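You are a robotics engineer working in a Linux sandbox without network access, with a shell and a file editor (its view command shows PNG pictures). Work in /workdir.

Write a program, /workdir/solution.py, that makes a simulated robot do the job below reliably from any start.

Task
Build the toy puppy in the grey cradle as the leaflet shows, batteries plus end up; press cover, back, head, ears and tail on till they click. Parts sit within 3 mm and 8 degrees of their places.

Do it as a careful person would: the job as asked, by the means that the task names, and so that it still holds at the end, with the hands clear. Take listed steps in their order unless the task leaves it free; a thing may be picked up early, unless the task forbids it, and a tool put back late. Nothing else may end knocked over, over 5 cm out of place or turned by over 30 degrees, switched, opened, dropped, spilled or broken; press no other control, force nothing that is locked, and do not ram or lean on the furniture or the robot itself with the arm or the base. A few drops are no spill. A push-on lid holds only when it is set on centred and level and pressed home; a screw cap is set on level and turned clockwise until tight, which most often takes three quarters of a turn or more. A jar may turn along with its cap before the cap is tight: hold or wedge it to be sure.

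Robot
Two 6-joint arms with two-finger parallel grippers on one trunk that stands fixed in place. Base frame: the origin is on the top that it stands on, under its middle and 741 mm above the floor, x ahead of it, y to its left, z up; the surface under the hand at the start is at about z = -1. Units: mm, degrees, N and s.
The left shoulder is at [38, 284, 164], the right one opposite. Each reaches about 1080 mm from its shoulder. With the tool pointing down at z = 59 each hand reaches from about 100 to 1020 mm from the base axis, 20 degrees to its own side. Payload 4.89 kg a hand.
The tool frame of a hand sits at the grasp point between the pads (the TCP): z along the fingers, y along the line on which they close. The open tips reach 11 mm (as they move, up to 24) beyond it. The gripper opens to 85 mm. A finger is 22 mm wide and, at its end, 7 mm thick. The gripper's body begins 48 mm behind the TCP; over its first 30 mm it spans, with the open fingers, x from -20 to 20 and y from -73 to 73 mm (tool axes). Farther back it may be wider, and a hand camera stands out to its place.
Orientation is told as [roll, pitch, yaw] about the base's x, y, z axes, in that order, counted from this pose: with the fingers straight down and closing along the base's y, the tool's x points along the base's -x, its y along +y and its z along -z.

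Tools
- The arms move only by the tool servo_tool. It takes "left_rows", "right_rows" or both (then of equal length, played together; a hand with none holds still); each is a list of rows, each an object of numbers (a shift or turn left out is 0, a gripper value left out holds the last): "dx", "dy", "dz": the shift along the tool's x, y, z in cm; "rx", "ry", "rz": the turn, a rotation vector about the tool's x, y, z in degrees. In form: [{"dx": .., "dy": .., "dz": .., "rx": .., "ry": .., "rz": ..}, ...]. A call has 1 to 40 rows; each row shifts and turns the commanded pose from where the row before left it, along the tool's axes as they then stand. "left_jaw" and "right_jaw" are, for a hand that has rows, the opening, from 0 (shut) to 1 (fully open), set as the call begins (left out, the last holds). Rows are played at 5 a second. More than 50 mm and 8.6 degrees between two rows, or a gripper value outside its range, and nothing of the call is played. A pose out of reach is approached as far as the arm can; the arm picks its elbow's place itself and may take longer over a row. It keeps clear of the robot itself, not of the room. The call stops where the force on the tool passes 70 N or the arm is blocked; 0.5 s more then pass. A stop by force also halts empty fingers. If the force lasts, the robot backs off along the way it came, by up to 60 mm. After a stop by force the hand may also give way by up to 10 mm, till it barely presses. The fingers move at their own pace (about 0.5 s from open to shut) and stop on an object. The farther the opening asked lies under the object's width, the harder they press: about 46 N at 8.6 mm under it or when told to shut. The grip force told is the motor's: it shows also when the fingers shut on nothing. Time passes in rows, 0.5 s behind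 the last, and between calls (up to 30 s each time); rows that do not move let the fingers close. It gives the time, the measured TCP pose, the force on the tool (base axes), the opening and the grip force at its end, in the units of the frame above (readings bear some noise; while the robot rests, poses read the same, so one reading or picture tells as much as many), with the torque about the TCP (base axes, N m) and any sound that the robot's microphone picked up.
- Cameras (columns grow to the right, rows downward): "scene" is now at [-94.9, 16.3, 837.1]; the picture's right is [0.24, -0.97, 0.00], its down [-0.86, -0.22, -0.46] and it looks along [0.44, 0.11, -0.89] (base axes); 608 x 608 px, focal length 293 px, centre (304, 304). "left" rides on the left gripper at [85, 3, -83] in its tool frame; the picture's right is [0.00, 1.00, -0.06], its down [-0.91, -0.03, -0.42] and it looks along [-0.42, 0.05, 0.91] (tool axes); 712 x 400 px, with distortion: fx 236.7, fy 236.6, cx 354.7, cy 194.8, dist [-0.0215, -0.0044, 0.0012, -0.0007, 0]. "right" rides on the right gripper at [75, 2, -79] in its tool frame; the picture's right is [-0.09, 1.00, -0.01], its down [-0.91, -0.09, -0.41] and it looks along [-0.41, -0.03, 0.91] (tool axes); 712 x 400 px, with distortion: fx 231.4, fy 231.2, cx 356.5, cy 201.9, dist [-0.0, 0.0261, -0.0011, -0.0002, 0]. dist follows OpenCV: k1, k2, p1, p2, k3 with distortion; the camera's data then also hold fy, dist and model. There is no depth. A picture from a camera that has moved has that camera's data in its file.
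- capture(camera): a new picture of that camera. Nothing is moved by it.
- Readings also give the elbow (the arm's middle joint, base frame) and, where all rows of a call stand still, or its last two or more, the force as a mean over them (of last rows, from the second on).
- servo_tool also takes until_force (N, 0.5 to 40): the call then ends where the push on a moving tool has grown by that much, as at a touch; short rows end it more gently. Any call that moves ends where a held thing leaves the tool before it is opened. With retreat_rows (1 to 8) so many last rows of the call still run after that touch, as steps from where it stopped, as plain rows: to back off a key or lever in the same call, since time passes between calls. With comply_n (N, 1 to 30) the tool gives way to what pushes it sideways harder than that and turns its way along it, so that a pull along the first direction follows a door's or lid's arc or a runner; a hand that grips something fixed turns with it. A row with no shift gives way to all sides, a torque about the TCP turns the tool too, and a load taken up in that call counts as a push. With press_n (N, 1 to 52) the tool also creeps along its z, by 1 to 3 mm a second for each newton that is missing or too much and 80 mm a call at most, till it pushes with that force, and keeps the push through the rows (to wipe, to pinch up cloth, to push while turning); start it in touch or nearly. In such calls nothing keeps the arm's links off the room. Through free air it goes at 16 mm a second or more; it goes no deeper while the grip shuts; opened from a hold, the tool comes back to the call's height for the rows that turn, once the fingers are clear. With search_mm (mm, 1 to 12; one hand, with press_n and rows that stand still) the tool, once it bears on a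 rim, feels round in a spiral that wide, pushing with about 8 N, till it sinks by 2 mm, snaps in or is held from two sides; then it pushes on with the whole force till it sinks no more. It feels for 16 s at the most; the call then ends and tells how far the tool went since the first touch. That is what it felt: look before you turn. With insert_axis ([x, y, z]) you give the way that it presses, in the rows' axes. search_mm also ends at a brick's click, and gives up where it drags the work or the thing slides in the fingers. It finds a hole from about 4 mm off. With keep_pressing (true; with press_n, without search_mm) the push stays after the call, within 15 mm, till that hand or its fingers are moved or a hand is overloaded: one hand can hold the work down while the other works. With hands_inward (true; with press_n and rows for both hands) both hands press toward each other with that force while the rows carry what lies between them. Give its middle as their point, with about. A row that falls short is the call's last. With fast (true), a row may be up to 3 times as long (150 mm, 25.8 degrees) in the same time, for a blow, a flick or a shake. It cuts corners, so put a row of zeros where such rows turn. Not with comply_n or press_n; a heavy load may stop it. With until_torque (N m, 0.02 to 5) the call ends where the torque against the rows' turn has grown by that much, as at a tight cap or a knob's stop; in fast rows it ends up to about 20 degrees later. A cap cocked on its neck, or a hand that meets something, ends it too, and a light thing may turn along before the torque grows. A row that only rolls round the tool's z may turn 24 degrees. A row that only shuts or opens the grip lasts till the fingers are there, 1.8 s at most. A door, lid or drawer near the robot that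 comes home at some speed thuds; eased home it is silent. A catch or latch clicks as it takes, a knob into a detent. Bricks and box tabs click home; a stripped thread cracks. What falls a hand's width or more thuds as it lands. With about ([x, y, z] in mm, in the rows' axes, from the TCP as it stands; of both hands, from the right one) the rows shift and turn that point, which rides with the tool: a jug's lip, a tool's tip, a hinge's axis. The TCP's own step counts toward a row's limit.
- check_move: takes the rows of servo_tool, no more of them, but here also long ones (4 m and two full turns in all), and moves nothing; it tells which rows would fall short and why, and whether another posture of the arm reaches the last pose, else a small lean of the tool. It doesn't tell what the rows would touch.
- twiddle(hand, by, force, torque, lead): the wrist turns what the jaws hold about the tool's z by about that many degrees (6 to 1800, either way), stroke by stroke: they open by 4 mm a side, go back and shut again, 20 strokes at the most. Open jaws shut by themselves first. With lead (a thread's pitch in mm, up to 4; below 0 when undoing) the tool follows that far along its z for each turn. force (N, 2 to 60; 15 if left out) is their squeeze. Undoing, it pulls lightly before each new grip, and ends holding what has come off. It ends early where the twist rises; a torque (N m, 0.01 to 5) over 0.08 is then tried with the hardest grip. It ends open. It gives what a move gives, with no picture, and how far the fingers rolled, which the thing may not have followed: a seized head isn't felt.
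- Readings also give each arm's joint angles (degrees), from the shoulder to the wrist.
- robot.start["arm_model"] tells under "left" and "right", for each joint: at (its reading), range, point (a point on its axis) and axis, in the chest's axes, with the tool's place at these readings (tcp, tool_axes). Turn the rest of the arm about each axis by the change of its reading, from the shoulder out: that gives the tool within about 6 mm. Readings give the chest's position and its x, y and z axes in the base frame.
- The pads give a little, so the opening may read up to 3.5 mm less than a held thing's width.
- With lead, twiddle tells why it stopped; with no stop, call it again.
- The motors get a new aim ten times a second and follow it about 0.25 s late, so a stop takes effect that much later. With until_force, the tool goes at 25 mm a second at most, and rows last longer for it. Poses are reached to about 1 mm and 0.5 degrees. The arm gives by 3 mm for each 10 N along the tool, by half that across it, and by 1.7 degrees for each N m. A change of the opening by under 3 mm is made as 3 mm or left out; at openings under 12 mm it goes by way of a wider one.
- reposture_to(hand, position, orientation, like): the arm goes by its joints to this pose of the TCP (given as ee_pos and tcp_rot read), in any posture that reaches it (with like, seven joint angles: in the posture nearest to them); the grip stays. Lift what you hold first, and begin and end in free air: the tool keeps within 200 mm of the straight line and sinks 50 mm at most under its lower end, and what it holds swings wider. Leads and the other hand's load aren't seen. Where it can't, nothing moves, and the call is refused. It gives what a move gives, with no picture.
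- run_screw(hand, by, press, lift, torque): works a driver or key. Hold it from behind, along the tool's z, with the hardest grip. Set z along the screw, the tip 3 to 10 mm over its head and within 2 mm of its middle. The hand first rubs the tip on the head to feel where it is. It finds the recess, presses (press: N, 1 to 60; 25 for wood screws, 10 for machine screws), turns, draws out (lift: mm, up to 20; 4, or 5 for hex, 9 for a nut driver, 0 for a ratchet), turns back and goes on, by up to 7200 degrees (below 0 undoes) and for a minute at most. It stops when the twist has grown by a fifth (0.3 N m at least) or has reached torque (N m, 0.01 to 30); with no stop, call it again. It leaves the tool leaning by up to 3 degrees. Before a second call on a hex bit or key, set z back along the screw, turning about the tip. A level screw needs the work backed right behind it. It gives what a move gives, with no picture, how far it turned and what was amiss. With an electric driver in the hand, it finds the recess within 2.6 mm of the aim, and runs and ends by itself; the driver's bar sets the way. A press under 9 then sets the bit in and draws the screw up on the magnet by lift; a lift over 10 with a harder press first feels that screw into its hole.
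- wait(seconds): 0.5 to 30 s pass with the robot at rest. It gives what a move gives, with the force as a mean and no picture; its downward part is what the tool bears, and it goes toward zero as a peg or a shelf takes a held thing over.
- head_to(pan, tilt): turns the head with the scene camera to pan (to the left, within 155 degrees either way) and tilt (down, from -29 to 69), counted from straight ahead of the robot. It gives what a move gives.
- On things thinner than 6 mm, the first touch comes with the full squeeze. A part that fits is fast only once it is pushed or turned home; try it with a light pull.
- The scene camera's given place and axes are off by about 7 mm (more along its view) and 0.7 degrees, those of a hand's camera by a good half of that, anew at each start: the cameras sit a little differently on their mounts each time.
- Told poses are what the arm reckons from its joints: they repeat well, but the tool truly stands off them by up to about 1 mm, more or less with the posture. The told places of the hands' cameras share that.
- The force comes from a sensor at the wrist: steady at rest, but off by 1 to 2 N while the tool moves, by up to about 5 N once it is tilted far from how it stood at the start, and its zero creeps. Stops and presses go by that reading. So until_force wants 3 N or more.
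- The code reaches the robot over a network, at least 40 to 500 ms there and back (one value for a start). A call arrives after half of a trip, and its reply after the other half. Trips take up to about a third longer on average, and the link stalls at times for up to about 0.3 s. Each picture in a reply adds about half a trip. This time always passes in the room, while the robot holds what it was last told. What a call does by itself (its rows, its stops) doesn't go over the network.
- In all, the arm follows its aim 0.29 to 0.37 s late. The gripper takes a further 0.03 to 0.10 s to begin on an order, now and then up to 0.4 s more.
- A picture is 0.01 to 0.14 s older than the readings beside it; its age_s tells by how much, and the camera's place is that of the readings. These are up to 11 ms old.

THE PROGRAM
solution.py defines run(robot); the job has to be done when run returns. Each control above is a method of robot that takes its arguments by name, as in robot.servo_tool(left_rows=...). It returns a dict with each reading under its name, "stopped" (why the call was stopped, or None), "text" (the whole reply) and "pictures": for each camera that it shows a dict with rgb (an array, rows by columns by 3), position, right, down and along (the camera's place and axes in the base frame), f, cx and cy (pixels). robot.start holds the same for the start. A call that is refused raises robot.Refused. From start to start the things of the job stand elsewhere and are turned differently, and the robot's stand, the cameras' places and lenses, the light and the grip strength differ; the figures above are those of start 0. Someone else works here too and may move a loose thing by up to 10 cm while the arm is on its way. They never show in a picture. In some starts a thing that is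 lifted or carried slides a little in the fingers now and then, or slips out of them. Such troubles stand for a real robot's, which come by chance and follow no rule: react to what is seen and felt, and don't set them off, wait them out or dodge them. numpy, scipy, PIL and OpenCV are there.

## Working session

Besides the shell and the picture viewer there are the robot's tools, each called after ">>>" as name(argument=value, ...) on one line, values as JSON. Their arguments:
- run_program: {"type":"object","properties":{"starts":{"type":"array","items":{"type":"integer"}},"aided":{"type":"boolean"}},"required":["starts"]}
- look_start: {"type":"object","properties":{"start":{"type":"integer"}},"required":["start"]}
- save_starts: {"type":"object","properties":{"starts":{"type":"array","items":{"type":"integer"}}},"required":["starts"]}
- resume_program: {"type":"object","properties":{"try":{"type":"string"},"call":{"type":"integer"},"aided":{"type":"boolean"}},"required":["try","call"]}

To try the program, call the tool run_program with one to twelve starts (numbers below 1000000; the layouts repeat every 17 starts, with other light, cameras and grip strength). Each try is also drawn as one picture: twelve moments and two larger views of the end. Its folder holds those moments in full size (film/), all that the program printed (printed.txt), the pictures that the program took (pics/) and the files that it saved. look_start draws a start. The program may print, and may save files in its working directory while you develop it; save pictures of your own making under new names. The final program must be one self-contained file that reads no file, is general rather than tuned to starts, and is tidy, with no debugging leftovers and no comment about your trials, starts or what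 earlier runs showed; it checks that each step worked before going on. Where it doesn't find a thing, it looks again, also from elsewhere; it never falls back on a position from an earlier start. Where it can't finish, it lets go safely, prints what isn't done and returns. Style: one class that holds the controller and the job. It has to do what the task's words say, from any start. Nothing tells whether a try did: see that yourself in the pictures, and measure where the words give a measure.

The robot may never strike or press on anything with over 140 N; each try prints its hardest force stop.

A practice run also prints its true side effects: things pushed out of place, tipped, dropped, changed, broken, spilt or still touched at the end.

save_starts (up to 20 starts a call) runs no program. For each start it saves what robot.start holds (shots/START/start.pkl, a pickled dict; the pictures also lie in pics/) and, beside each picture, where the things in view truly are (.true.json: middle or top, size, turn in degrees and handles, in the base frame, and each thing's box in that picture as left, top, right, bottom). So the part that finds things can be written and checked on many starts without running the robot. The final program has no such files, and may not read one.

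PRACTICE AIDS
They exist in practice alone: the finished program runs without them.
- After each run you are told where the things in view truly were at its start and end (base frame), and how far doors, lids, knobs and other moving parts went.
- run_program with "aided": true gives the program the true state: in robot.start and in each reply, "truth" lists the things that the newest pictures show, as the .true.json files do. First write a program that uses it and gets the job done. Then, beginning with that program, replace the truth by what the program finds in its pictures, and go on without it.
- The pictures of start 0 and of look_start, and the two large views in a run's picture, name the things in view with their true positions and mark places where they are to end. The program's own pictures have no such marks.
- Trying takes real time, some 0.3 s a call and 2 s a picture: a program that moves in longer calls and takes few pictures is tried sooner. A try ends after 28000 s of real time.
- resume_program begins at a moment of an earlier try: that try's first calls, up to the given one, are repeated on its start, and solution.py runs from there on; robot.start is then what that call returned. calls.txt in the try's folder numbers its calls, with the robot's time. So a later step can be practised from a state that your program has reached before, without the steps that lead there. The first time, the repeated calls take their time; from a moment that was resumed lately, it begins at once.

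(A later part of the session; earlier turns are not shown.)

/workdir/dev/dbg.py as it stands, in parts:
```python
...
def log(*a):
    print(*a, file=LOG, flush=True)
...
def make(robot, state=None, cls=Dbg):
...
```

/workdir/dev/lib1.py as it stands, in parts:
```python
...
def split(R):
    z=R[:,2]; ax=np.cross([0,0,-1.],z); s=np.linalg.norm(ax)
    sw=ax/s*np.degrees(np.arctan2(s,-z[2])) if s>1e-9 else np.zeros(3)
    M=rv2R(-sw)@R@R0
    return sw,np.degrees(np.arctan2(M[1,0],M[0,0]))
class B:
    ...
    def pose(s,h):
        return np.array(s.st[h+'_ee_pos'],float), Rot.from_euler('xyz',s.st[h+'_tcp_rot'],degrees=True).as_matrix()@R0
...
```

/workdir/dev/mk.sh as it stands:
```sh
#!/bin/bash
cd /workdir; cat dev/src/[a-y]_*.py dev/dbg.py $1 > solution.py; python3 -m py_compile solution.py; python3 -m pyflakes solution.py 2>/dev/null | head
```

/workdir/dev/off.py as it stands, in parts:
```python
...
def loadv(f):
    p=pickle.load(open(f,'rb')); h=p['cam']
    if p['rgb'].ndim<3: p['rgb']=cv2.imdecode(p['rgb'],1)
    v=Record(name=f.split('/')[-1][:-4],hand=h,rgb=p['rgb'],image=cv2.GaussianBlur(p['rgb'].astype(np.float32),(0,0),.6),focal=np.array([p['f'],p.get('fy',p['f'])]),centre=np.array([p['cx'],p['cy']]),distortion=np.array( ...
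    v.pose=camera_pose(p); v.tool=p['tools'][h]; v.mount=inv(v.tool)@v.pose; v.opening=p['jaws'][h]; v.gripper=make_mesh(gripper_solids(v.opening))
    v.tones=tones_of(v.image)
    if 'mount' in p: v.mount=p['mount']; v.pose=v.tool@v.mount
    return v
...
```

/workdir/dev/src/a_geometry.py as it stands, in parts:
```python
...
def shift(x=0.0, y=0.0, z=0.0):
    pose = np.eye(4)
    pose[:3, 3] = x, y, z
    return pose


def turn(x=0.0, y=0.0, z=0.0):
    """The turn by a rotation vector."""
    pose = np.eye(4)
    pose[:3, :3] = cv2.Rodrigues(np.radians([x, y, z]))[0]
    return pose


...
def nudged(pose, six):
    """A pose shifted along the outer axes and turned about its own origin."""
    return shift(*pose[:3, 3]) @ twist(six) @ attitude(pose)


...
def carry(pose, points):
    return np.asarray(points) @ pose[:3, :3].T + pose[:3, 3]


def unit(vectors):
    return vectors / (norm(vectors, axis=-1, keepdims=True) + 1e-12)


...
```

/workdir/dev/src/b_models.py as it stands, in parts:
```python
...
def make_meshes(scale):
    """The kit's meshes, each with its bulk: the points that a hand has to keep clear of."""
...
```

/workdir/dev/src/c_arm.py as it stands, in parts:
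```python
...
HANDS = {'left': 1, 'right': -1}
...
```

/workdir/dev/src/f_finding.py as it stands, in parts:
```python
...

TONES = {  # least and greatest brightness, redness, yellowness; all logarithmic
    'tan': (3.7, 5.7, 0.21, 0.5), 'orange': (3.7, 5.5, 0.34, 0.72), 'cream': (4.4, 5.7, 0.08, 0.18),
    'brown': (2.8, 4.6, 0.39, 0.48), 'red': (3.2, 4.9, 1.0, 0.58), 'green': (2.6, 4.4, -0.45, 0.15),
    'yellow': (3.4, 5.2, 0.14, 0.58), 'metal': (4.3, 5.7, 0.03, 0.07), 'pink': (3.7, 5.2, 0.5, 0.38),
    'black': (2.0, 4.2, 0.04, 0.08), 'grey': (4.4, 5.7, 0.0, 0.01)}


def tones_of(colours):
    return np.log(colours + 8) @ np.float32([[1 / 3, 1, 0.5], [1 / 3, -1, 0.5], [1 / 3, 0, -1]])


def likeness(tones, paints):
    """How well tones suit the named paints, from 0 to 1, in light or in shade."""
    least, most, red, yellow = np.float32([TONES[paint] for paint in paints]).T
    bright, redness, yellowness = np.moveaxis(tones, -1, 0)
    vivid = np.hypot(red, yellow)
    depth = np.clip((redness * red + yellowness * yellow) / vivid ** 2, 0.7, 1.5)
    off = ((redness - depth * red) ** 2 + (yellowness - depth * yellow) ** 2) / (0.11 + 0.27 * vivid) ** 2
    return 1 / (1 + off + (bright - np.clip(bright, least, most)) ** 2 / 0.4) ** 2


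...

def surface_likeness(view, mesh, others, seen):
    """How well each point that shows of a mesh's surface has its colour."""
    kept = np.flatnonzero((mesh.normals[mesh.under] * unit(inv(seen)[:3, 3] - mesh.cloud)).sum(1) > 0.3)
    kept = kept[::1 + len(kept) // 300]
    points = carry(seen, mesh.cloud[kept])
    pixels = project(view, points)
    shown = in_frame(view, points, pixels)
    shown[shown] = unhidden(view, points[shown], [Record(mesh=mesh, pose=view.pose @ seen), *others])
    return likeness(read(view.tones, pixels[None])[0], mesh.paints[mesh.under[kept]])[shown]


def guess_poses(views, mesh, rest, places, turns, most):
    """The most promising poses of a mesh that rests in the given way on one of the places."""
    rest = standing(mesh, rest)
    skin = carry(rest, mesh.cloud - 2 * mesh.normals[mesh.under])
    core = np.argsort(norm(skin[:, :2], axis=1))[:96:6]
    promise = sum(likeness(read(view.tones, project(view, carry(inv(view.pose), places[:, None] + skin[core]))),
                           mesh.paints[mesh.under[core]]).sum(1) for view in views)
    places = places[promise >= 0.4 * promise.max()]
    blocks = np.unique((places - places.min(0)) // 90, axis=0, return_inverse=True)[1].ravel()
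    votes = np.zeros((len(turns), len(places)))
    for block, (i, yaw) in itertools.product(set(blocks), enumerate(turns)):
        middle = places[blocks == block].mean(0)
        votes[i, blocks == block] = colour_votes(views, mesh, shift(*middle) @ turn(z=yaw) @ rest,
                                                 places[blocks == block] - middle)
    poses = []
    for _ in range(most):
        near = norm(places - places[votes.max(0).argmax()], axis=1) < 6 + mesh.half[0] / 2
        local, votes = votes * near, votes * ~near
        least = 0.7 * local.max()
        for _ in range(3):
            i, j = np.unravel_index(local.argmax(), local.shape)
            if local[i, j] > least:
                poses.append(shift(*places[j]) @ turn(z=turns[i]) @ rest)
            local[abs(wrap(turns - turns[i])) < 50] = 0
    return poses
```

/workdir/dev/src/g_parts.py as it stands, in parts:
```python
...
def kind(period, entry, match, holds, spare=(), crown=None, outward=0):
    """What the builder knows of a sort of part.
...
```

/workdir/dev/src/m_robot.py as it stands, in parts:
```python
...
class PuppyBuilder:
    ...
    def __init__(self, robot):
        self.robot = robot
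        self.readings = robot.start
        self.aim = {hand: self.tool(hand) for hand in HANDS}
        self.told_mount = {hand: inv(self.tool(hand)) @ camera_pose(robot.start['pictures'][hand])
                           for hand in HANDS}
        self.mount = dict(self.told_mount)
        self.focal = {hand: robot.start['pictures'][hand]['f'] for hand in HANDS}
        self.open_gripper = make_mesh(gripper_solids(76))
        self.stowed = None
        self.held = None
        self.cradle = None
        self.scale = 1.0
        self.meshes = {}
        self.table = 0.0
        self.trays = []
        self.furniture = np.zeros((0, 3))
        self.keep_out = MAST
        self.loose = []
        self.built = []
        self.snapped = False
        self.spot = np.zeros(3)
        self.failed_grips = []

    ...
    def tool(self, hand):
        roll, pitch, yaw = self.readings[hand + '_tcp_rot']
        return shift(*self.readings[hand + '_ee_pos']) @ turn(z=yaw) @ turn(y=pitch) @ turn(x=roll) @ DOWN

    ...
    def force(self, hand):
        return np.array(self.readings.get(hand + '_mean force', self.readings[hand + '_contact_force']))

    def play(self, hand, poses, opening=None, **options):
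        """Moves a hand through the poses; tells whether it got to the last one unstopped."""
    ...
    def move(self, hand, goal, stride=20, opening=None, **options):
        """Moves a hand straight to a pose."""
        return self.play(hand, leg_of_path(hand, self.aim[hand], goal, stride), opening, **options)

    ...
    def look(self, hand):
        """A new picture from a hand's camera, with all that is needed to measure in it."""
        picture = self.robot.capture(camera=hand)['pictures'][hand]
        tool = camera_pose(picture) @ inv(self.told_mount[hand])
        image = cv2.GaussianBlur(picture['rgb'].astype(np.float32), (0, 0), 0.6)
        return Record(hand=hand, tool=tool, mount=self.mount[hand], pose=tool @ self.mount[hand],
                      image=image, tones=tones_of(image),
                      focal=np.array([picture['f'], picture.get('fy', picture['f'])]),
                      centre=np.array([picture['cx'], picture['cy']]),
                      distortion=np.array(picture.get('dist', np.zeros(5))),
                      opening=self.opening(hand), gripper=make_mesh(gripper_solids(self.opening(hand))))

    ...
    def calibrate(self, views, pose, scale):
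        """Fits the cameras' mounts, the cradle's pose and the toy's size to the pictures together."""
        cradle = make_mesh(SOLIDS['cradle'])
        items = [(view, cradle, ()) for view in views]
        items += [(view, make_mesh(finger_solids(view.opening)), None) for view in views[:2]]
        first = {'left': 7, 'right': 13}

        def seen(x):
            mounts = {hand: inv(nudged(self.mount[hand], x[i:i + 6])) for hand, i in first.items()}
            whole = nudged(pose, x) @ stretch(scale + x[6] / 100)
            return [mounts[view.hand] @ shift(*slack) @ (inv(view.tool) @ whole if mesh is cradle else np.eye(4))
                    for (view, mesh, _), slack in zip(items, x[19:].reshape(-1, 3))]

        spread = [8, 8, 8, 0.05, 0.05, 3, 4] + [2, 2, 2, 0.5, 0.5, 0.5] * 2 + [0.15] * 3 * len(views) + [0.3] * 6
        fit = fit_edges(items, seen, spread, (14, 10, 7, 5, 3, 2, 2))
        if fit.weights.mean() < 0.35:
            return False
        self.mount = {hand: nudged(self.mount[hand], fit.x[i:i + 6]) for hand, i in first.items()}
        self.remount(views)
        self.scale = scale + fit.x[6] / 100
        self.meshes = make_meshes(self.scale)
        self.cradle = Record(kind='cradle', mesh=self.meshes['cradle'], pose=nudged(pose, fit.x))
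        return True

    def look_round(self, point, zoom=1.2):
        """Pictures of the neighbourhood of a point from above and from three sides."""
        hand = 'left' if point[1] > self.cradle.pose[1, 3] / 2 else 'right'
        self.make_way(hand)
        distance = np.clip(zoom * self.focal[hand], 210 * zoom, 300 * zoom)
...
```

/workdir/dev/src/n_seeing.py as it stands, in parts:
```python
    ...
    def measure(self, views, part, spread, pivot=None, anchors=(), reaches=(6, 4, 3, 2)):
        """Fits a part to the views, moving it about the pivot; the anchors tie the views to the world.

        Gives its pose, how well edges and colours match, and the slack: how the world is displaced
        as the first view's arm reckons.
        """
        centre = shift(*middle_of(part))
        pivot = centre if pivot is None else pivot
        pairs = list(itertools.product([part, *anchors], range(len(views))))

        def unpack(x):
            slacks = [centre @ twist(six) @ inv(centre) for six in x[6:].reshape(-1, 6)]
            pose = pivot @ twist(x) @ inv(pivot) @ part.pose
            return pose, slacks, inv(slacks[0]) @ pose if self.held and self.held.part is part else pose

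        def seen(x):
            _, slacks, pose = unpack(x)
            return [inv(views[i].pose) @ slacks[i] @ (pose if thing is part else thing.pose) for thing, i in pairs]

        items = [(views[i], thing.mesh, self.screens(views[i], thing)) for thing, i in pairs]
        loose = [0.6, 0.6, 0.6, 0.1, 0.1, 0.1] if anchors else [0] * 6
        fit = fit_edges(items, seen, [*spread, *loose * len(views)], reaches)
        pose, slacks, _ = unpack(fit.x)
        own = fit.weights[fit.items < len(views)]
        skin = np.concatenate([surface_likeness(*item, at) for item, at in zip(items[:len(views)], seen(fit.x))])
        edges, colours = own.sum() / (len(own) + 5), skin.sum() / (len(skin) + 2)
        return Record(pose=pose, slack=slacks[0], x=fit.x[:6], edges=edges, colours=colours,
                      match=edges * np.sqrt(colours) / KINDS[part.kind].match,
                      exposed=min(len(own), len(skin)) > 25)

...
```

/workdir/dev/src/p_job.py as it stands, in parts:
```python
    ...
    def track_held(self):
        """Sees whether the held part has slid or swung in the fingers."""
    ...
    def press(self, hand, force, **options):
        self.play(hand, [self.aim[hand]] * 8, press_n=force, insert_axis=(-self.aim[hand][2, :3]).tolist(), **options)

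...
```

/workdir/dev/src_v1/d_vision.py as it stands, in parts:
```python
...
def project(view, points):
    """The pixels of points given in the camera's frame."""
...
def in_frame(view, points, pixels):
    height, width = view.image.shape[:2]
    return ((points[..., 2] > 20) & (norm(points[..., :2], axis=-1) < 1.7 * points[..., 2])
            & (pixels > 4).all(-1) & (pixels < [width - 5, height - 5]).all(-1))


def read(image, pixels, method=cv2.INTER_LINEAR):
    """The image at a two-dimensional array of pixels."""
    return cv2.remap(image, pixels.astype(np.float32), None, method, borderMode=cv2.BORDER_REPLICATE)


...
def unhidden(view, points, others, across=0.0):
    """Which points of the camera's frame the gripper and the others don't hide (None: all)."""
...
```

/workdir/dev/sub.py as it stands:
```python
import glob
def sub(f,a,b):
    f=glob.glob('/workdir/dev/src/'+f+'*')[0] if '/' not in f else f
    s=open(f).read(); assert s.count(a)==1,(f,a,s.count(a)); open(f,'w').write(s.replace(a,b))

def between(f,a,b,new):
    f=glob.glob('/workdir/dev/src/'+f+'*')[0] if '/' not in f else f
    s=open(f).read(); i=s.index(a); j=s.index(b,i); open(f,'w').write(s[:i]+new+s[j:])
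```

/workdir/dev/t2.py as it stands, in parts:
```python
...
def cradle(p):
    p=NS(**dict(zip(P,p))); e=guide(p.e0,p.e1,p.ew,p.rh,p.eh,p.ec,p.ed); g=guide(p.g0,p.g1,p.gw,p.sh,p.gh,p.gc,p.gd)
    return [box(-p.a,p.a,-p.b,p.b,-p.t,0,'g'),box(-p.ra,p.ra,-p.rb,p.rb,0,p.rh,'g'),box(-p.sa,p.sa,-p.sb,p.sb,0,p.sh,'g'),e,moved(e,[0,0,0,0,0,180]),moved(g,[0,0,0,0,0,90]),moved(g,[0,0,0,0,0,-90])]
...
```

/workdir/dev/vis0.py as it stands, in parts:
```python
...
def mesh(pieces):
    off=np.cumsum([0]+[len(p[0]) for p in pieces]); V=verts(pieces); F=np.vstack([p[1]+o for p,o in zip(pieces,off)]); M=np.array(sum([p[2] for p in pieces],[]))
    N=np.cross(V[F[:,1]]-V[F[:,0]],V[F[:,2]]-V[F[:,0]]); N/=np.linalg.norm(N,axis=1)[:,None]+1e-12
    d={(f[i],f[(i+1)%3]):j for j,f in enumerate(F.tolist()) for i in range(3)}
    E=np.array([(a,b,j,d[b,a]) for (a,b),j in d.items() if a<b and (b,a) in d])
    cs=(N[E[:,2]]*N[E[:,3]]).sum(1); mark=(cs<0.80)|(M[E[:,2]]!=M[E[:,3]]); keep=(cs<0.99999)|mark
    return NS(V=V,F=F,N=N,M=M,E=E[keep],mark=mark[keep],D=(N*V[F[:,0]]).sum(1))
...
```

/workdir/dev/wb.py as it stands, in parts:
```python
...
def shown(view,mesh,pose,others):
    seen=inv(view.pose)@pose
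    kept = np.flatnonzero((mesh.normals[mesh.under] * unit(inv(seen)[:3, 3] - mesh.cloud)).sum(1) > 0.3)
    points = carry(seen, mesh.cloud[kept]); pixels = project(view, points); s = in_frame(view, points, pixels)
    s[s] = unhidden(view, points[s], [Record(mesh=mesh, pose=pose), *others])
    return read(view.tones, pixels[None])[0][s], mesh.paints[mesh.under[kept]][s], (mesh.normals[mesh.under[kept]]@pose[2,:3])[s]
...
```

```bash
cd /workdir && cat > dev/wb2.py <<'E'
__name__='x'
exec(open('/workdir/dev/wb.py').read())
from collections import defaultdict
R=defaultdict(list); refs=[]
for d in sys.argv[1:]:
    fs=sorted(glob.glob(d+'/s*.pkl')); r=loadv(fs[18]).raw; ms=make_meshes(r['scale'])
    T=[Record(kind=q,pose=p,mesh=ms[q]) for q,p in r['things']]
    V=[loadv(f) for f in fs[:18]]
    t=[t for v in V for t in v.truth if 'cover' in t['name']][-1]
    T=[q for q in T if q.kind!='cover']+[Record(kind='cover',mesh=ms['cover'],pose=shift(*t['centre'])@turn(z=t['yaw'])@shift(*-ms['cover'].middle))]
    for h in HANDS:
        a=[shown(v,ms['cradle'],T[0].pose,[]) for v in V[2:10] if v.hand==h]; to,pa,up=[np.concatenate(x) for x in zip(*a)]
        ref=np.median(to,0); refs.append(ref); cast=ref-[4.65,-.05,-.04]
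        for q in T[1:]:
            a=[shown(v,q.mesh,q.pose,[o for o in T if o is not q]) for v in V[10:] if v.hand==h and norm(v.pose[:3,3]-q.pose[:3,3])<450]
            if a:
                to,pa,up=[np.concatenate(x) for x in zip(*a)]
                for p in set(pa):
                    if (pa==p).sum()>30: x=to[pa==p]-cast; R[p,q.kind.split()[-1]].append([*np.percentile(x[:,0],[10,90]),*np.median(x,0)[1:]])
print('ref',np.mean(refs,0),np.std(refs,0))
for k in sorted(R):
    a=np.array(R[k]); print('%-7s %-8s'%k,len(a),a.mean(0),a.std(0),'red',a[:,2].min().round(2),a[:,2].max().round(2),'yel',a[:,3].min().round(2),a[:,3].max().round(2),TONES[k[0]])
E
python3 dev/wb2.py runs/017_start* runs/016_start{8,9,10} runs/015_start2; cat dev/src/e_*.py
```

```text
ref [ 4.68 -0.08 -0.05] [0.14 0.05 0.05]
black   belly    10 [2.96 4.42 0.05 0.11] [0.21 0.19 0.01 0.03] red 0.04 0.07 yel 0.06 0.14 (2.0, 4.2, 0.04, 0.08)
black   head     9 [3.82 4.97 0.14 0.29] [0.22 0.16 0.05 0.12] red 0.08 0.21 yel 0.11 0.47 (2.0, 4.2, 0.04, 0.08)
brown   back     10 [3.62 4.52 0.41 0.68] [0.13 0.13 0.07 0.1 ] red 0.3 0.52 yel 0.44 0.81 (2.8, 4.6, 0.39, 0.48)
brown   ear      20 [3.19 4.08 0.41 0.49] [0.18 0.15 0.06 0.11] red 0.31 0.51 yel 0.36 0.85 (2.8, 4.6, 0.39, 0.48)
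brown   tail     10 [3.23 4.02 0.41 0.53] [0.22 0.26 0.05 0.06] red 0.32 0.53 yel 0.43 0.65 (2.8, 4.6, 0.39, 0.48)
cream   belly    10 [4.15 5.21 0.07 0.16] [0.18 0.18 0.01 0.03] red 0.06 0.1 yel 0.12 0.21 (4.4, 5.7, 0.08, 0.18)
cream   head     10 [4.36 5.31 0.08 0.17] [0.31 0.13 0.01 0.04] red 0.06 0.09 yel 0.13 0.23 (4.4, 5.7, 0.08, 0.18)
cream   leg      40 [4.06 5.09 0.08 0.18] [0.22 0.11 0.02 0.03] red 0.04 0.12 yel 0.14 0.27 (4.4, 5.7, 0.08, 0.18)
cream   tail     10 [4.59 5.14 0.07 0.15] [0.19 0.18 0.01 0.02] red 0.05 0.09 yel 0.13 0.18 (4.4, 5.7, 0.08, 0.18)
green   battery  20 [ 3.02  3.83 -0.45  0.1 ] [0.22 0.2  0.08 0.05] red -0.68 -0.35 yel 0.01 0.19 (2.6, 4.4, -0.45, 0.15)
grey    cover    10 [ 4.06  4.95  0.   -0.  ] [0.22 0.08 0.01 0.01] red -0.02 0.01 yel -0.03 0.01 (4.4, 5.7, 0.0, 0.01)
metal   battery  20 [4.36 4.87 0.03 0.06] [0.15 0.2  0.01 0.02] red 0.01 0.05 yel 0.02 0.1 (4.3, 5.7, 0.03, 0.07)
orange  gearbox  10 [4.02 5.13 0.33 0.69] [0.33 0.14 0.03 0.13] red 0.28 0.38 yel 0.52 0.94 (3.7, 5.5, 0.34, 0.72)
pink    gearbox  9 [4.1  4.91 0.49 0.36] [0.26 0.27 0.04 0.12] red 0.43 0.55 yel 0.2 0.57 (3.7, 5.2, 0.5, 0.38)
red     collar   10 [3.48 4.33 1.12 0.61] [0.13 0.17 0.15 0.23] red 0.92 1.45 yel 0.36 1.16 (3.2, 4.9, 1.0, 0.58)
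tan     back     10 [4.45 5.2  0.21 0.5 ] [0.15 0.14 0.03 0.05] red 0.15 0.25 yel 0.37 0.57 (3.7, 5.7, 0.21, 0.5)
tan     head     10 [4.17 5.24 0.2  0.48] [0.16 0.13 0.03 0.07] red 0.15 0.23 yel 0.39 0.61 (3.7, 5.7, 0.21, 0.5)
tan     leg      40 [4.02 4.98 0.21 0.52] [0.15 0.1  0.04 0.1 ] red 0.15 0.3 yel 0.38 0.77 (3.7, 5.7, 0.21, 0.5)
yellow  battery  20 [3.83 4.45 0.13 0.57] [0.22 0.17 0.03 0.1 ] red 0.06 0.17 yel 0.36 0.76 (3.4, 5.2, 0.14, 0.58)
# ------------------------------------------------------------------ cradle, trays, leaflet

CELL = 3.0
RIM = 12.6
TABLE = np.stack(np.meshgrid(np.arange(0, 660, CELL), np.arange(-720, 720, CELL), [0.0], indexing='ij'),
                 -1)[:, :, 0]


def clearance_map(points):
    """How far each cell of TABLE is from the nearest point, seen from above."""
    taken = np.histogram2d(*(points[:, :2] - TABLE[0, 0, :2]).T / CELL, [np.arange(n + 1) - 0.5 for n in TABLE.shape[:2]])[0]
    return CELL * cv2.distanceTransform(np.uint8(taken == 0), cv2.DIST_L2, 5)


def read_map(values, points):
    return read(values, (points - TABLE[0, 0])[..., 1::-1] / CELL)


def edge_map(views, height):
    """Edges seen on a level above the table, as doubled directions on the cells of TABLE."""
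    total, cover = 0, 0.3
    for view in views:
        points = carry(inv(view.pose) @ shift(z=height), TABLE)
        pixels = project(view, points)
        shown = in_frame(view, points, pixels)
        shown[shown] = unhidden(view, points[shown], ())
        shown = cv2.erode(shown.astype(np.float32), np.ones((5, 5)))[..., None]
        gx, gy = np.gradient(cv2.GaussianBlur(np.log(read(view.image, pixels) + 12), (0, 0), 0.8), axis=(0, 1))
        doubled = np.stack([(gx * gx - gy * gy).mean(2), (2 * gx * gy).mean(2)], -1)
        total = total + shown * doubled / (norm(doubled, axis=2, keepdims=True) + 0.03 ** 2)
        cover = cover + shown
    return cv2.GaussianBlur((total / cover).astype(np.float32), (0, 0), 1)


def outline_votes(edges, corners, yaw):
    """How well a chain of lines, turned by yaw, lies on the edges when put at each cell."""
    corners = carry(turn(z=yaw), corners)[:, :2] / CELL
    half = int(abs(corners).max()) + 2
    kernel = np.zeros((2 * half + 1, 2 * half + 1, 2), np.float32)
    for a, b in zip(corners, corners[1:]):
        dx, dy = unit(b - a)
        cells = np.linspace(a, b, int(2 * norm(b - a))).round().astype(int) + half
        np.add.at(kernel, tuple(cells.T), (dy * dy - dx * dx, -2 * dx * dy))
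    kernel /= norm(kernel, axis=2).sum()
    return sum(cv2.filter2D(edges[..., i], -1, kernel[..., i], borderType=cv2.BORDER_CONSTANT) for i in (0, 1))


def frame_of(a, b):
    corners = rectangle(-a, a, -b, b, 0)
    return corners + corners[:1]


def best_cell(votes, allowed=True):
    cell = np.unravel_index(np.argmax(np.where(allowed, votes, -9)), votes.shape)
    return votes[cell], TABLE[cell]


def find_cradle(views):
    """The cradle's pose (x toward the robot's left), its scale and how well it matches."""
    guesses = []
    for height in (-5, 5, 15):
        plate, rail = edge_map(views, height), edge_map(views, height + RAIL)
        for yaw, scale in itertools.product(range(60, 121, 4), (0.94, 1.0, 1.06)):
            vote, place = best_cell(outline_votes(plate, frame_of(104 * scale, 56 * scale), yaw)
                                    + 0.6 * outline_votes(rail, frame_of(95 * scale, 15.5 * scale), yaw),
                                    abs(TABLE[..., 1]) < 330)
            guesses.append((vote, shift(*place[:2], height) @ turn(z=yaw), scale))
    mesh, fits = make_mesh(SOLIDS['cradle']), []
    for _, pose, scale in sorted(guesses, key=lambda guess: -guess[0])[:4]:
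        fit = fit_edges([(view, mesh, ()) for view in views],
                        lambda x: [inv(view.pose) @ nudged(pose, x) @ stretch(scale + x[6] / 100) for view in views],
                        [10, 10, 10, 0, 0, 4, 3], (6, 5, 4, 3, 3))
        fits.append((nudged(pose, fit.x), scale + fit.x[6] / 100, fit.weights.mean()))
    return max(fits, key=lambda fit: fit[2])


def stretch(x, y=None, z=None):
    return np.diag([x, y or x, z or x, 1.0])


def find_trays(views, cradle):
    """The two trays beside the cradle, each with its pose and half sizes."""
    rim = cradle[2, 3] + 6
    edges, trays = edge_map(views, rim), []
    votes = {(yaw, half): outline_votes(edges, frame_of(half, half), yaw)
             for yaw in range(0, 90, 3) for half in range(116, 146, 5)}
    for side in (1, -1):
        allowed = norm((TABLE - carry(cradle, (300 * side, 0, 0)))[..., :2], axis=2) < 190
        (_, place), (yaw, half) = max(((best_cell(vote, allowed), key) for key, vote in votes.items()),
                                      key=lambda guess: guess[0][0])
        trays.append(make_tray(shift(*place[:2], cradle[2, 3] - 7) @ turn(z=yaw), np.array([half, half])))
    return trays


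def make_tray(pose, half):
    rim = [np.linspace(a, b, 120) + [0, 0, RIM] for inset in (0, 4)
           for a, b in itertools.pairwise(frame_of(*half - inset))]
    return Record(pose=pose, half=half, rim=carry(pose, np.vstack(rim)))


def fit_tray(tray, views, parts=()):
    """A tray with its pose and size corrected by where its grey meets the table's colour."""
    around, hues, fits = make_tray(tray.pose, tray.half + 25).rim, [], []
    for view in views:
        table = np.median(read(view.tones, project(view, carry(inv(view.pose), around))[None])[0, :, 1:], 0)
        share = np.clip(view.tones[..., 1:] @ table / (table @ table), 0, 1)
        hues.append(Record(**{**vars(view), 'image': np.dstack([30 * share] * 3)}))
    for half in tray.half + np.array([[0], [-11], [11]]):
        mesh = make_mesh([loft([rounded(*half - 1.8, 8, z, 3) for z in (0, RIM)], 'black')])
        mesh.sharp[:] = False
        fit = fit_edges([(view, mesh, parts) for view in hues],
                        lambda x: [inv(view.pose) @ nudged(tray.pose, x) @ stretch(*1 + x[6:] / half, 1)
                                   for view in views], [8, 8, 0, 0, 0, 3, 8, 8], (14, 12, 9, 6, 4, 3, 2))
        fits.append((fit.weights.mean(), make_tray(nudged(tray.pose, fit.x), half + fit.x[6:])))
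    return max(fits, key=lambda fit: fit[0])[1]


def find_leaflet(views, cradle):
    """Points on the leaflet, which leans back from a long straight foot behind the cradle."""
    edges = edge_map(views, cradle[2, 3])
    beyond = TABLE - cradle[:3, 3]
    allowed = (beyond[..., 0] > 130) & (beyond[..., 0] < 290) & (abs(beyond[..., 1]) < 120)
    (_, place), yaw = max(((best_cell(outline_votes(edges, [(0, -200, 0), (0, 200, 0)], yaw), allowed), yaw)
                           for yaw in range(-20, 21, 2)), key=lambda guess: guess[0][0])
    sheet = [(0.6 * z, y, z) for y in range(-250, 251, 20) for z in range(0, 290, 20)]
    return carry(shift(*place[:2], cradle[2, 3]) @ turn(z=yaw), sheet)
```

```bash
cd /workdir && awk '/PLAN #426/{p=1} p{print} /PLAN #468/{exit}' runs/017_start15/log.txt | tr -s ' ' | cut -c1-210 | grep -v " look " | tail -n +9; grep -n "INSPECT head" runs/017_start15/log.txt; grep STATE runs/017_start14/log.txt | head -6 | tr '\n' ' '; grep STATE runs/017_start15/log.txt | tr '\n' ' '
```

```text
 #433 t1091 l 4 [212.6 119.2 28.3] lean [0. 0.] yaw -139.8 err [0.1 0.1 0.1] F [ 0.38 -0.18 0.81] w 13.2 
 #434 t1092 l 3 [212.7 119.3 40.4] lean [-0.1 -0.1] yaw -139.8 err [ 0.1 0.1 -0.1] F [ 0.1 -0.3 -0.4] w 13.2 {'until_force': 20} 
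 #435 t1093 l 2 [212.8 119.4 50.3] lean [0. 0.] yaw -139.8 err [-0.4 0. 0. ] F [ 0.2 -0.3 -0.4] w 13.2 
 track ear first 2.09 best 2.09 [0. 0. 0.] [0. 0. 0.]
 #437 t1103 l 37 [274.5 -69.7 249.7] lean [-1.1 -0.3] yaw 0.0 err [ 0.8 -0.3 0.8] F [-0.11 -0.36 -0.05] w 13.2 
 track ear first 2.22 best 2.22 [0. 0. 0.] [0. 0. 0.]
 #439 t1105 l 3 [274.5 -69.7 239.7] lean [-1.1 -0.3] yaw 0.0 err [-0.3 0.2 -0.2] F [0.5 0.1 0.3] w 13.2 {'until_force': 5} 
 #440 t1112 r 28 [ 407.4 -105.6 361.7] lean [11.6 43.5] yaw 165.0 err [-1.1 0.4 -1.3] F [-0.62 1.06 1.04] w 75.9 
 ear s138,s137 x [-0.5 0.9 0.2 0.3 0.3 0. ] e 0.54 c 0.81 m 2.11 slack [-0.1 -0.6 0.5]
LINE [2.11, 1.55, 1.93, 1.43, 1.21] [-0.5 0.9 0.2] [0.3 0.3 0. ]
 #443 t1117 l 4 [273.7 -71.5 232.4] lean [-0.7 -0.6] yaw 0.0 err [ 0.3 -0.2 0.3] F [0.2 0. 0.4] w 13.2 {'until_force': 5} 
 #444 t1119 l 8 [273.7 -71.5 217.4] lean [-0.7 -0.6] yaw 0.0 err [ 0.1 -0.2 10.4] F [-0.1 -0.4 0.9] w 13.2 {'until_force': 6} NOT stopped in row 6 (left hand): FORCE; the commanded pose now lies on the row's li
 #445 t1121 l 8 [273.9 -71.6 227.8] lean [-0.7 -0.6] yaw 0.0 err [-0.1 -0.2 -0.1] F [-1.1 0.83 7.41] w 13.2 {'press_n': 8} 
 #446 t1124 l 8 [273.8 -71.8 227.7] lean [-1. -0.4] yaw -0.0 err [-0.1 -0.5 -0.1] F [-2.28 0.9 13.31] w 13.2 {'press_n': 14} 
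 #447 t1126 l 8 [273.7 -72.3 227.6] lean [-1.1 -0.5] yaw -0.0 err [-0.1 -0.2 -0.2] F [-3.49 0.6 21.12] w 13.2 {'press_n': 22} 
 #448 t1129 l 8 [273.6 -72.5 227.4] lean [-1.2 -0.5] yaw -0.0 err [ 0.2 1.3 -1.1] F [-0.63 -0.18 3.51] w 13.2 {'press_n': 1} 
INSERT touch:6.4 8(7):6.3 14(13):6.2 22(21):6.0 1(4):4.9 [0.1 0.3]
 #449 t1130 l 4 [273.8 -71.2 239.5] lean [-0.9 -0.3] yaw -0.0 err [ 0.1 -0. 0.3] F [ 0.1 -0.2 -0.1] w 13.2 
 #450 t1131 l 1 [274.2 -69.5 239.5] lean [-0.9 -0.4] yaw -0.0 err [-0.1 -0.2 0. ] F [0.1 0.2 0. ] w 13.2 
 track ear first 2.11 best 2.11 [0. 0. 0.] [-0. -0. 0.]
 #452 t1133 l 1 [273.8 -70.7 239.9] lean [-0.7 -0.6] yaw 0.0 err [ 0.3 0. -0.6] F [ 0.7 -0.6 0.2] w 13.2 {'until_force': 5} 
 #453 t1136 r 5 [ 407.4 -105.6 361.7] lean [11.6 43.5] yaw 165.0 err [-0.1 -0.1 -0.4] F [-0.39 0.53 0.65] w 75.9 
 ear s141,s140 x [-0.2 -0. 0.2 0.3 0.2 0.4] e 0.51 c 0.81 m 2.00 slack [-0.2 -0.8 0.3]
LINE [2.0, 1.55, 2.02, 1.38, 1.18] [-0.2 -0. 0.2] [0.3 0.2 0.4]
 #456 t1141 l 4 [273.4 -71.7 232.5] lean [-0.4 -0.8] yaw 0.4 err [-0.2 -0.2 0.2] F [ 0.4 -0.1 0.5] w 13.2 {'until_force': 5} 
 #457 t1143 l 8 [273.4 -71.7 217.5] lean [-0.4 -0.8] yaw 0.4 err [-0.3 -0.1 8.4] F [-0.2 -0.6 1.1] w 13.2 {'until_force': 6} NOT stopped in row 7 (left hand): FORCE; the commanded pose now lies on the row's lin
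 #458 t1160 l 8 [273.3 -71.8 225.9] lean [-0.4 -0.8] yaw 0.4 err [-2.1 3. -4.1] F [-0.44 0.28 8.19] w 13.2 {'press_n': 12, 'search_mm': 3} {'the left tool went since the first touch': [-1.9, 2.9, -4.1]}
 #459 t1163 l 8 [271.2 -68.8 221.8] lean [ 0.3 -0.9] yaw 1.8 err [0.2 0.5 0. ] F [-0.03 -3.9 8.27] w 13.2 {'press_n': 8} 
 #460 t1165 l 8 [271.4 -68.3 221.8] lean [ 0.1 -1. ] yaw 1.3 err [-0.3 -0.9 -0.2] F [ 0.26 -4.13 9.53] w 13.2 {'press_n': 10} 
 #461 t1168 l 8 [271.1 -69.2 221.6] lean [ 0. -1.] yaw 1.3 err [ 0.3 0.1 -0.2] F [-0.75 -5.26 16.07] w 13.2 {'press_n': 17} 
 #462 t1170 l 8 [271.4 -69.1 221.4] lean [-0.2 -1.1] yaw 1.2 err [ 0. -0.3 -1.1] F [-1.03 -4.66 22.49] w 13.2 {'press_n': 24} {'heard': 'snap'}
 #463 t1173 l 8 [271.4 -69.4 220.3] lean [-0.2 -1.2] yaw 1.2 err [0.5 0.9 0.5] F [ 0.42 -3.54 4.34] w 13.2 {'press_n': 1} 
INSERT touch:4.4 S12(8):0.3 8(8):0.3 10(10):0.1 17(16):-0.1 24(22):-1.2* 1(4):-0.7 [-1.5 3.2]
 #464 t1174 l 1 [271.9 -68.5 220.8] lean [ 0.2 -0.9] yaw 1.2 err [-0.9 1. -0.8] F [ 0.14 -0.96 0.33] w 19.9 
 #465 t1176 l 5 [271. -67.5 265. ] lean [ 0.7 -1. ] yaw 1.2 err [0.6 0.6 0.2] F [ 0.2 -0.1 -0.7] w 19.9 
 #466 t1177 l 1 [271.6 -66.9 265.2] lean [ 0.7 -1. ] yaw 1.2 err [ 0. 0.1 -0.1] F [ 0.29 -0.19 -0.48] w 76.4 
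INSPECT ear True [ 0.3 0.9 -0.4] [-0.4 0.9 1.3] [2.35, 2.31, 2.26] snap
STATE work ear 468
PLAN #468 t1177 cpu195 ear [138.5 128.9 -1.4] [ 0. 0. -60.7] left cost 7.5 [ 0. 0. 35.7] lean [0. 0.] yaw 90.0 w 12.4 open 30.4
598:INSPECT head True [0.7 0.2 0.2] [-0.2  1.4 -0.2] [1.96, 1.92, 1.87] snap
STATE work belly 42 STATE work gearbox 70 STATE work battery 96 STATE work battery 121 STATE work cover 159 STATE work left leg 188 STATE work belly 42 STATE work gearbox 68 STATE work battery 93 STATE recover 118 STATE work battery 135 STATE work battery 159 STATE work cover 185 STATE work left leg 214 STATE work left leg 239 STATE work right leg 264 STATE work right leg 289 STATE work back 314 STATE work tail 342 STATE work collar 370 STATE work head 396 STATE work ear 426 STATE work ear 468 
```

```bash
cd /workdir && cat > /tmp/e.py <<'E'
import sys; sys.path.insert(0,'/workdir/dev')
from sub import *
between('f_',"TONES = {","def tones_of",'''TONES = {  # least and greatest brightness, redness, yellowness; all logarithmic
    'tan': (3.7, 5.7, 0.21, 0.5), 'orange': (3.7, 5.5, 0.34, 0.7), 'cream': (4.2, 5.7, 0.08, 0.17),
    'brown': (2.8, 4.6, 0.4, 0.5), 'red': (3.2, 4.9, 1.05, 0.58), 'green': (2.6, 4.4, -0.45, 0.11),
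    'yellow': (3.4, 5.2, 0.14, 0.58), 'metal': (4.2, 5.7, 0.03, 0.06), 'pink': (3.7, 5.2, 0.5, 0.38),
    'black': (2.0, 4.2, 0.04, 0.08), 'grey': (4.4, 5.5, 0.0, 0.001), 'white': (4.4, 5.7, 0.02, 0.04)}
CRADLE_TONE = 4.65, -0.05, -0.04


''')
between('f_',"def surface_likeness","def guess_poses",'''def surface_tones(view, mesh, others, seen):
    """The tones and paints of the points that show of a mesh's surface."""
    kept = np.flatnonzero((mesh.normals[mesh.under] * unit(inv(seen)[:3, 3] - mesh.cloud)).sum(1) > 0.3)
    kept = kept[::1 + len(kept) // 300]
    points = carry(seen, mesh.cloud[kept])
    pixels = project(view, points)
    shown = in_frame(view, points, pixels)
    shown[shown] = unhidden(view, points[shown], [Record(mesh=mesh, pose=view.pose @ seen), *others])
    return read(view.tones, pixels[None])[0, shown], mesh.paints[mesh.under[kept[shown]]]


''')
sub('f_',"np.float32([TONES[paint] for paint in paints]).T","np.float32([TONES[paint] for paint in paints]).reshape(-1, 4).T")
sub('n_',"""        skin = np.concatenate([surface_likeness(*item, at) for item, at in zip(items[:len(views)], seen(fit.x))])
""","""        skin = np.concatenate([likeness(*surface_tones(*item, at))
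                               for item, at in zip(items[:len(views)], seen(fit.x))])
""")
sub('m_',"tones=tones_of(image),","tones=tones_of(image) - self.cast[hand],")
sub('m_',"""        self.open_gripper =""","""        self.cast = dict.fromkeys(HANDS, 0)
        self.open_gripper =""")
sub('m_',"""pose=nudged(pose, fit.x))
        return True
""","""pose=nudged(pose, fit.x))
        for hand in HANDS:
            tones = [surface_tones(view, self.cradle.mesh, (), inv(view.pose) @ self.cradle.pose)[0]
                     for view in views if view.hand == hand]
            self.cast[hand] = np.float32(np.median(np.vstack(tones), 0) - CRADLE_TONE)
        return True
""")
sub('m_',"""Fits the cameras' mounts, the cradle's pose and the toy's size to the pictures together.""","""Finds the cradle's pose, the toy's size and the cameras' mounts and colour casts.""")
E
python3 /tmp/e.py
cat > dev/x2.py <<'E'
class X(Dbg):
    def probe(s, hand, goal, rim):
        n=0
        for r,k in ((0.9,6),(1.8,12)):
            for a in np.arange(k)*360/k:
                n+=1
                spot = shift(*carry(turn(z=a), (r,0,0))) @ goal; z=s.aim[hand][2,3]-goal[2,3]
                s.play(hand,[shift(z=2.5)@s.aim[hand]]+[shift(z=z+2.5)@spot]*2+[shift(z=z-d)@spot for d in (-1,0.5,2,3.5,5)], until_force=4)
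                if s.tool(hand)[2,3]-goal[2,3] < z-3.5: return n
        return -1
    def insert(s, goal, feel):
        hand=s.held.hand; s.goal=goal; s.hs=[]; top=s.aim[hand]; seat=goal@s.held.pose
        for mode in 'probe','search':
          for dx,dy in (0,0),(1,0),(-1,0),(0,1),(0,-1),(1.3,1.3),(-1.3,1.3):
            g=shift(dx,dy)@goal
            s.move(hand,shift(z=40)@g,2); s.move(hand,shift(z=20)@g,2,until_force=6); h0=(s.tool(hand)-goal)[2,3]; n=0; t0=s.readings['time']
            if h0>28:
                s.press(hand,8); F=s.force(hand); M=np.array(s.readings[hand+'_wrist_torque']); log('NOTE  8N',(s.tool(hand)-goal)[:3,3].round(1),F,M)
            if (s.tool(hand)-goal)[2,3]>28:
                if mode=='probe': n=s.probe(hand,g,0)
                else: s.press(hand,12,search_mm=3)
            log('NOTE',mode,dx,dy,'touch %.1f'%h0,n,(s.tool(hand)-goal)[:3,3].round(1),s.force(hand),'dt %.0f'%(s.readings['time']-t0),(s.readings['stopped'] or '')[:60])
            s.move(hand,shift(z=48-(s.aim[hand]-goal)[2,3])@s.aim[hand],4); s.track_held()
        raise LookupError('done')
    def clear_hands(s): pass
def run(robot):
    b=make(robot,'/workdir/runs/017_start14/state_121.pk',X); b.cast=dict.fromkeys(HANDS,0); b.run()
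E
bash dev/mk.sh dev/x2.py
```

```text
(no output)
```

>>> resume_program(try="017_start14", call=121, aided=true)

```text
start 14: the program ran to its end; ended at 611 s after 125 calls; force stops 0; side effects: pp cell1 is still touched; picture: runs/018_start14/film.png
truly, at the start (base frame, mm): belly shell middle [211.0, 245.0, 15.0], turned -83.0 degrees; tested gearbox middle [292.0, 225.0, 34.0], turned -158.0 degrees; green battery middle [399.0, -275.0, 20.0], turned 124.0 degrees; green battery middle [443.0, -298.0, 20.0], turned 9.0 degrees; left leg middle [261.0, -352.0, 33.0], turned -69.0 degrees; left leg middle [343.0, -289.0, 33.0], turned -132.0 degrees; right leg middle [297.0, -410.0, 33.0], turned 138.0 degrees; right leg middle [339.0, -368.0, 33.0], turned 178.0 degrees; red collar middle [474.0, -396.0, -1.0], turned 58.0 degrees; battery cover middle [445.0, -356.0, 4.0], turned -50.0 degrees; back shell middle [370.0, 278.0, 37.0], turned 96.0 degrees; puppy head middle [284.0, 345.0, 21.0], turned 93.0 degrees; brown ear middle [308.0, -500.0, 9.0], turned 167.0 degrees; brown ear middle [357.0, -428.0, 9.0], turned 117.0 degrees; puppy tail middle [413.0, -427.0, 18.0], turned 92.0 degrees; puppy leaflet middle [641.0, -137.0, 116.0], turned -89.0 degrees
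truly, at the end (base frame, mm): belly shell middle [309.0, -74.0, 60.0], turned -87.0 degrees; tested gearbox middle [308.0, -56.0, 85.0], turned -177.0 degrees; green battery middle [329.0, -138.0, 120.0], turned 110.0 degrees; green battery middle [304.0, -138.0, 69.0], turned -7.0 degrees; left leg middle [261.0, -352.0, 33.0], turned -69.0 degrees; left leg middle [343.0, -289.0, 33.0], turned -132.0 degrees; right leg middle [297.0, -410.0, 33.0], turned 138.0 degrees; right leg middle [339.0, -368.0, 33.0], turned 178.0 degrees; red collar middle [474.0, -396.0, -1.0], turned 58.0 degrees; battery cover middle [445.0, -356.0, 4.0], turned -50.0 degrees; back shell middle [370.0, 278.0, 37.0], turned 96.0 degrees; puppy head middle [284.0, 345.0, 21.0], turned 93.0 degrees; brown ear middle [308.0, -500.0, 9.0], turned 167.0 degrees; brown ear middle [357.0, -428.0, 9.0], turned 117.0 degrees; puppy tail middle [413.0, -427.0, 18.0], turned 92.0 degrees; puppy leaflet middle [641.0, -137.0, 116.0], turned -89.0 degrees
Stopped: done
Not done: battery not fitted, cover not fitted, left leg not fitted, left leg not fitted, right leg not fitted, right leg not fitted, back not fitted, tail not fitted, collar not fitted, head not fitted, ear not fitted, ear not fitted
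```

```bash
cd /workdir && grep "NOTE\|TRACK\|LINE\|PLAN\|slack" runs/018_start14/log.txt | tr -s ' ' | cut -c1-170;  grep -h "INSPECT batt" runs/01[67]*/log.txt | tr -s ' ' | cut -c1-60 | head -0
```

```text
PLAN #121 t332 cpu12 battery [ 399. -275. -6.] [0. 0. 0.] right cost -0.3 [ 4. 0. 62.3] lean [0. 0.] yaw 0.0 w 14.6 open 32.6
 battery s047,s046 x [-0.2 -0.2 0.2 0.2 -0.1 0. ] e 0.67 c 0.61 m 2.61 slack [-0.4 0.1 0.5]
LINE [2.61, 2.51, 2.35, 1.56, 1.88] [-0.2 -0.2 0.2] [ 0.2 -0.1 0. ]
NOTE 8N [ 0.2 -0.2 34.8] [-0.99 -0.72 6.88] [-0.13 -0.11 0.05]
NOTE probe 0 0 touch 34.9 1 [ 0.3 -0.2 27.1] [-0.7 0.5 0.9] dt 5 
NOTE probe 1 0 touch 19.9 0 [ 0.4 0.1 19.9] [-0.8 0.2 0.6] dt 0 
NOTE 8N [-1. 0.5 34.7] [-2. -0.46 6.75] [-0.12 -0.05 0.03]
NOTE probe -1 0 touch 34.6 -1 [-0.2 -4.2 34.8] [-0.9 -0.1 1. ] dt 41 stopped in row 7 (right hand): the force on the tool changed
NOTE probe 0 1 touch 21.0 0 [ 0.3 1.1 21. ] [-1. -2.4 1.3] dt 0 
NOTE 8N [ 0.3 -1.1 34.7] [-1.31 0.2 6.89] [-0.15 -0.13 0.04]
NOTE probe 0 -1 touch 34.7 2 [ 0.4 -0. 29.4] [-0.9 0.6 0.6] dt 7 
NOTE 8N [ 1.4 1.9 34.8] [-1.6 -0.08 6.93] [-0.12 0. 0.02]
NOTE probe 1.3 1.3 touch 34.8 4 [ 0.6 0.7 29.8] [-0.9 0.7 0.7] dt 11 
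NOTE 8N [-0.3 1.2 34.6] [-1.35 -0.28 6.91] [-0.03 -0.08 0.04]
NOTE probe -1.3 1.3 touch 34.6 -1 [-10.4 -5.2 34.8] [-1.1 0.5 0.8] dt 41 stopped in row 7 (right hand): the force on the tool changed
TRACK battery first 1.83 best 2.30 [ 0.8 -0.1 -0. ] [ -0.4 -12.2 -0.1]
NOTE 8N [-0.1 0.3 34.2] [-3.26 -0.77 7.23] [-0.03 -0.18 0.04]
NOTE search 0 0 touch 34.2 0 [-8.7 -1.4 28.9] [-2.72 2.06 8.59] dt 19 stopped in row 8 (right hand): it sank and bears again, or i
NOTE 8N [ 1.6 -0.3 32.6] [-2.03 -0.2 7.02] [-0.09 -0.05 0.03]
NOTE search 1 0 touch 32.6 0 [ 3.1 0.4 23.3] [-1.61 0.16 7.89] dt 7 stopped in row 8 (right hand): it sank and bears again, or i
TRACK battery first 0.95 best 1.64 [-0.3 -0.1 0.2] [ -0. -23.8 0. ]
NOTE search -1 0 touch 21.6 0 [-0.7 -1. 21.6] [0.3 0.5 1.3] dt 0 stopped in row 11 (right hand): the force on the tool change
NOTE search 0 1 touch 21.8 0 [-0.3 1.2 21.8] [-0.8 0.7 0.8] dt 0 stopped in row 10 (right hand): the force on the tool change
NOTE search 0 -1 touch 22.3 0 [ 0.8 -1.1 22.3] [-1.5 0.6 5.2] dt 0 
NOTE search 1.3 1.3 touch 22.2 0 [ 2.4 1.3 22.2] [-1.9 -0.1 5.1] dt 0 
NOTE search -1.3 1.3 touch 22.0 0 [-0.6 0.9 22. ] [-1.3 0.1 5.4] dt 0 
```

```bash
cd /workdir && awk '/^LINE/{p=1} p{print}' runs/018_start14/log.txt | tr -s ' ' | sed 's/stopped in row.*//; s/lean.*err/err/; s/ w 1.*//' | grep -v " look \|track" | head -28; awk '/NOTE probe 1.3 1.3/{p=1} p{print}' runs/018_start14/log.txt | tr -s ' ' | sed 's/stopped in row.*//; s/ w 1.*//' | grep -v " look \|track" | head -7; grep -m1 "row's li" runs/018_start14/log.txt | cut -c150-500
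```

```text
LINE [2.61, 2.51, 2.35, 1.56, 1.88] [-0.2 -0.2 0.2] [ 0.2 -0.1 0. ]
 #138 t377 r 4 [ 327. -138.2 144.8] err [ 0.8 0.7 -0.2] F [-0.6 0.5 0. ]
 #139 t378 r 1 [ 327. -138.2 145.9] err [-0.3 -0.2 -0.3] F [-0.5 0.4 0.7]
 #140 t380 r 10 [ 327. -138.2 125.9] err [-0.2 -0.4 14.9] F [-0.5 0. 1.5]
 #141 t382 r 8 [ 326.8 -138.3 140.8] err [ 0.4 -0.1 -0.1] F [-0.99 -0.72 6.88]
NOTE 8N [ 0.2 -0.2 34.8] [-0.99 -0.72 6.88] [-0.13 -0.11 0.05]
 #142 t384 r 8 [ 327.9 -138.2 135.7] err [-0.6 -0.2 -2.7] F [-0.7 0.5 0.9]
NOTE probe 0 0 touch 34.9 1 [ 0.3 -0.2 27.1] [-0.7 0.5 0.9] dt 5 
 #143 t386 r 6 [ 327.3 -138.4 153.9] err [ 0. -0.2 0.2] F [-1. -0.8 0.1]
 #145 t389 r 5 [ 328. -138.2 145.9] err [-0.3 0.2 0.7] F [-1.2 0. 0.4]
 #146 t392 r 11 [ 328. -138.2 125.9] err [-0.6 0.1 -0.1] F [-0.8 0.2 0.6]
NOTE probe 1 0 touch 19.9 0 [ 0.4 0.1 19.9] [-0.8 0.2 0.6] dt 0 
 #147 t395 r 8 [ 327.4 -138.1 153.9] err [ 0.5 0.2 -0.6] F [-0.8 0.7 0.2]
 #149 t397 r 4 [ 326. -138.2 145.9] err [-0.4 0.6 -0.4] F [-0.8 0.4 0.4]
 #150 t399 r 10 [ 326. -138.2 125.9] err [-0.5 0.3 14.6] F [-1.1 0.1 1.1]
 #151 t402 r 8 [ 325.7 -137.7 140.5] err [0.3 0. 0.1] F [-2. -0.46 6.75]
NOTE 8N [-1. 0.5 34.7] [-2. -0.46 6.75] [-0.12 -0.05 0.03]
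 #152 t403 r 8 [ 326.9 -138.2 135.6] err [-0.2 -0.8 4.9] F [-0.8 0.4 0.9]
 #153 t406 r 8 [ 326.4 -137.4 135.3] err [ 0.3 -1.6 5.2] F [-1.1 0.9 1.8]
 #154 t408 r 8 [ 325.5 -137.4 135.5] err [ 1.3 -0.6 4.9] F [-1.2 0.1 1. ]
 #155 t410 r 8 [ 325.1 -138.2 135.5] err [ 0.6 -0.5 4.9] F [-1.4 0.8 1.4]
 #156 t412 r 8 [ 325.5 -139. 135.3] err [ 0.1 -0.8 5.4] F [-1.2 0.5 0.6]
 #157 t414 r 8 [ 326.4 -139. 135.2] err [-1. -1.7 5.5] F [0. 0.9 1.3]
 #158 t416 r 8 [ 327.8 -138.2 135.1] err [-0.5 -2.5 5.5] F [-0.8 -0.1 1.2]
 #159 t418 r 8 [ 327.5 -137.3 134.9] err [ 1.4 -3.6 5.9] F [-0.4 0.7 0.4]
 #160 t421 r 8 [ 326.9 -136.6 135.2] err [ 3.2 -2.6 5.6] F [-0.7 0.4 1.3]
 #161 t423 r 8 [ 326. -136.4 135.3] err [ 4. -2. 5.6] F [-0.8 0.9 1.4]
 #162 t425 r 8 [ 325.1 -136.6 136. ] err [4.2 0.6 4.7] F [-0.4 0.2 1.2]
NOTE probe 1.3 1.3 touch 34.8 4 [ 0.6 0.7 29.8] [-0.9 0.7 0.7] dt 11 
 #190 t481 r 5 [ 327.6 -137.5 153.9] lean [-0.1 0. ] yaw -5.6 err [-0.2 0.1 -0.5] F [-0.6 0.4 0. ]
 #192 t483 r 4 [ 325.7 -136.9 145.9] lean [0.2 0.1] yaw -5.8 err [-0.2 0.6 0. ] F [-1. 0. 1.1]
 #193 t486 r 11 [ 325.7 -136.9 125.9] lean [0.2 0.1] yaw -5.8 err [ 0.5 -0.1 14.6] F [-0.6 0.8 1.7]
 #194 t488 r 8 [ 325.6 -136.5 140.5] lean [0.2 0.1] yaw -5.8 err [ 1.1 -0.5 0. ] F [-1.35 -0.28 6.91]
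NOTE 8N [-0.3 1.2 34.6] [-1.35 -0.28 6.91] [-0.03 -0.08 0.04]
 #195 t490 r 8 [ 326.6 -136.9 135.5] lean [0.2 0.1] yaw -5.8 err [-0.5 0.1 4.8] F [-0.8 0.8 0.8]
 5 (right hand): FORCE; the commanded pose now lies on the row's line, as far along as the tool got 
```

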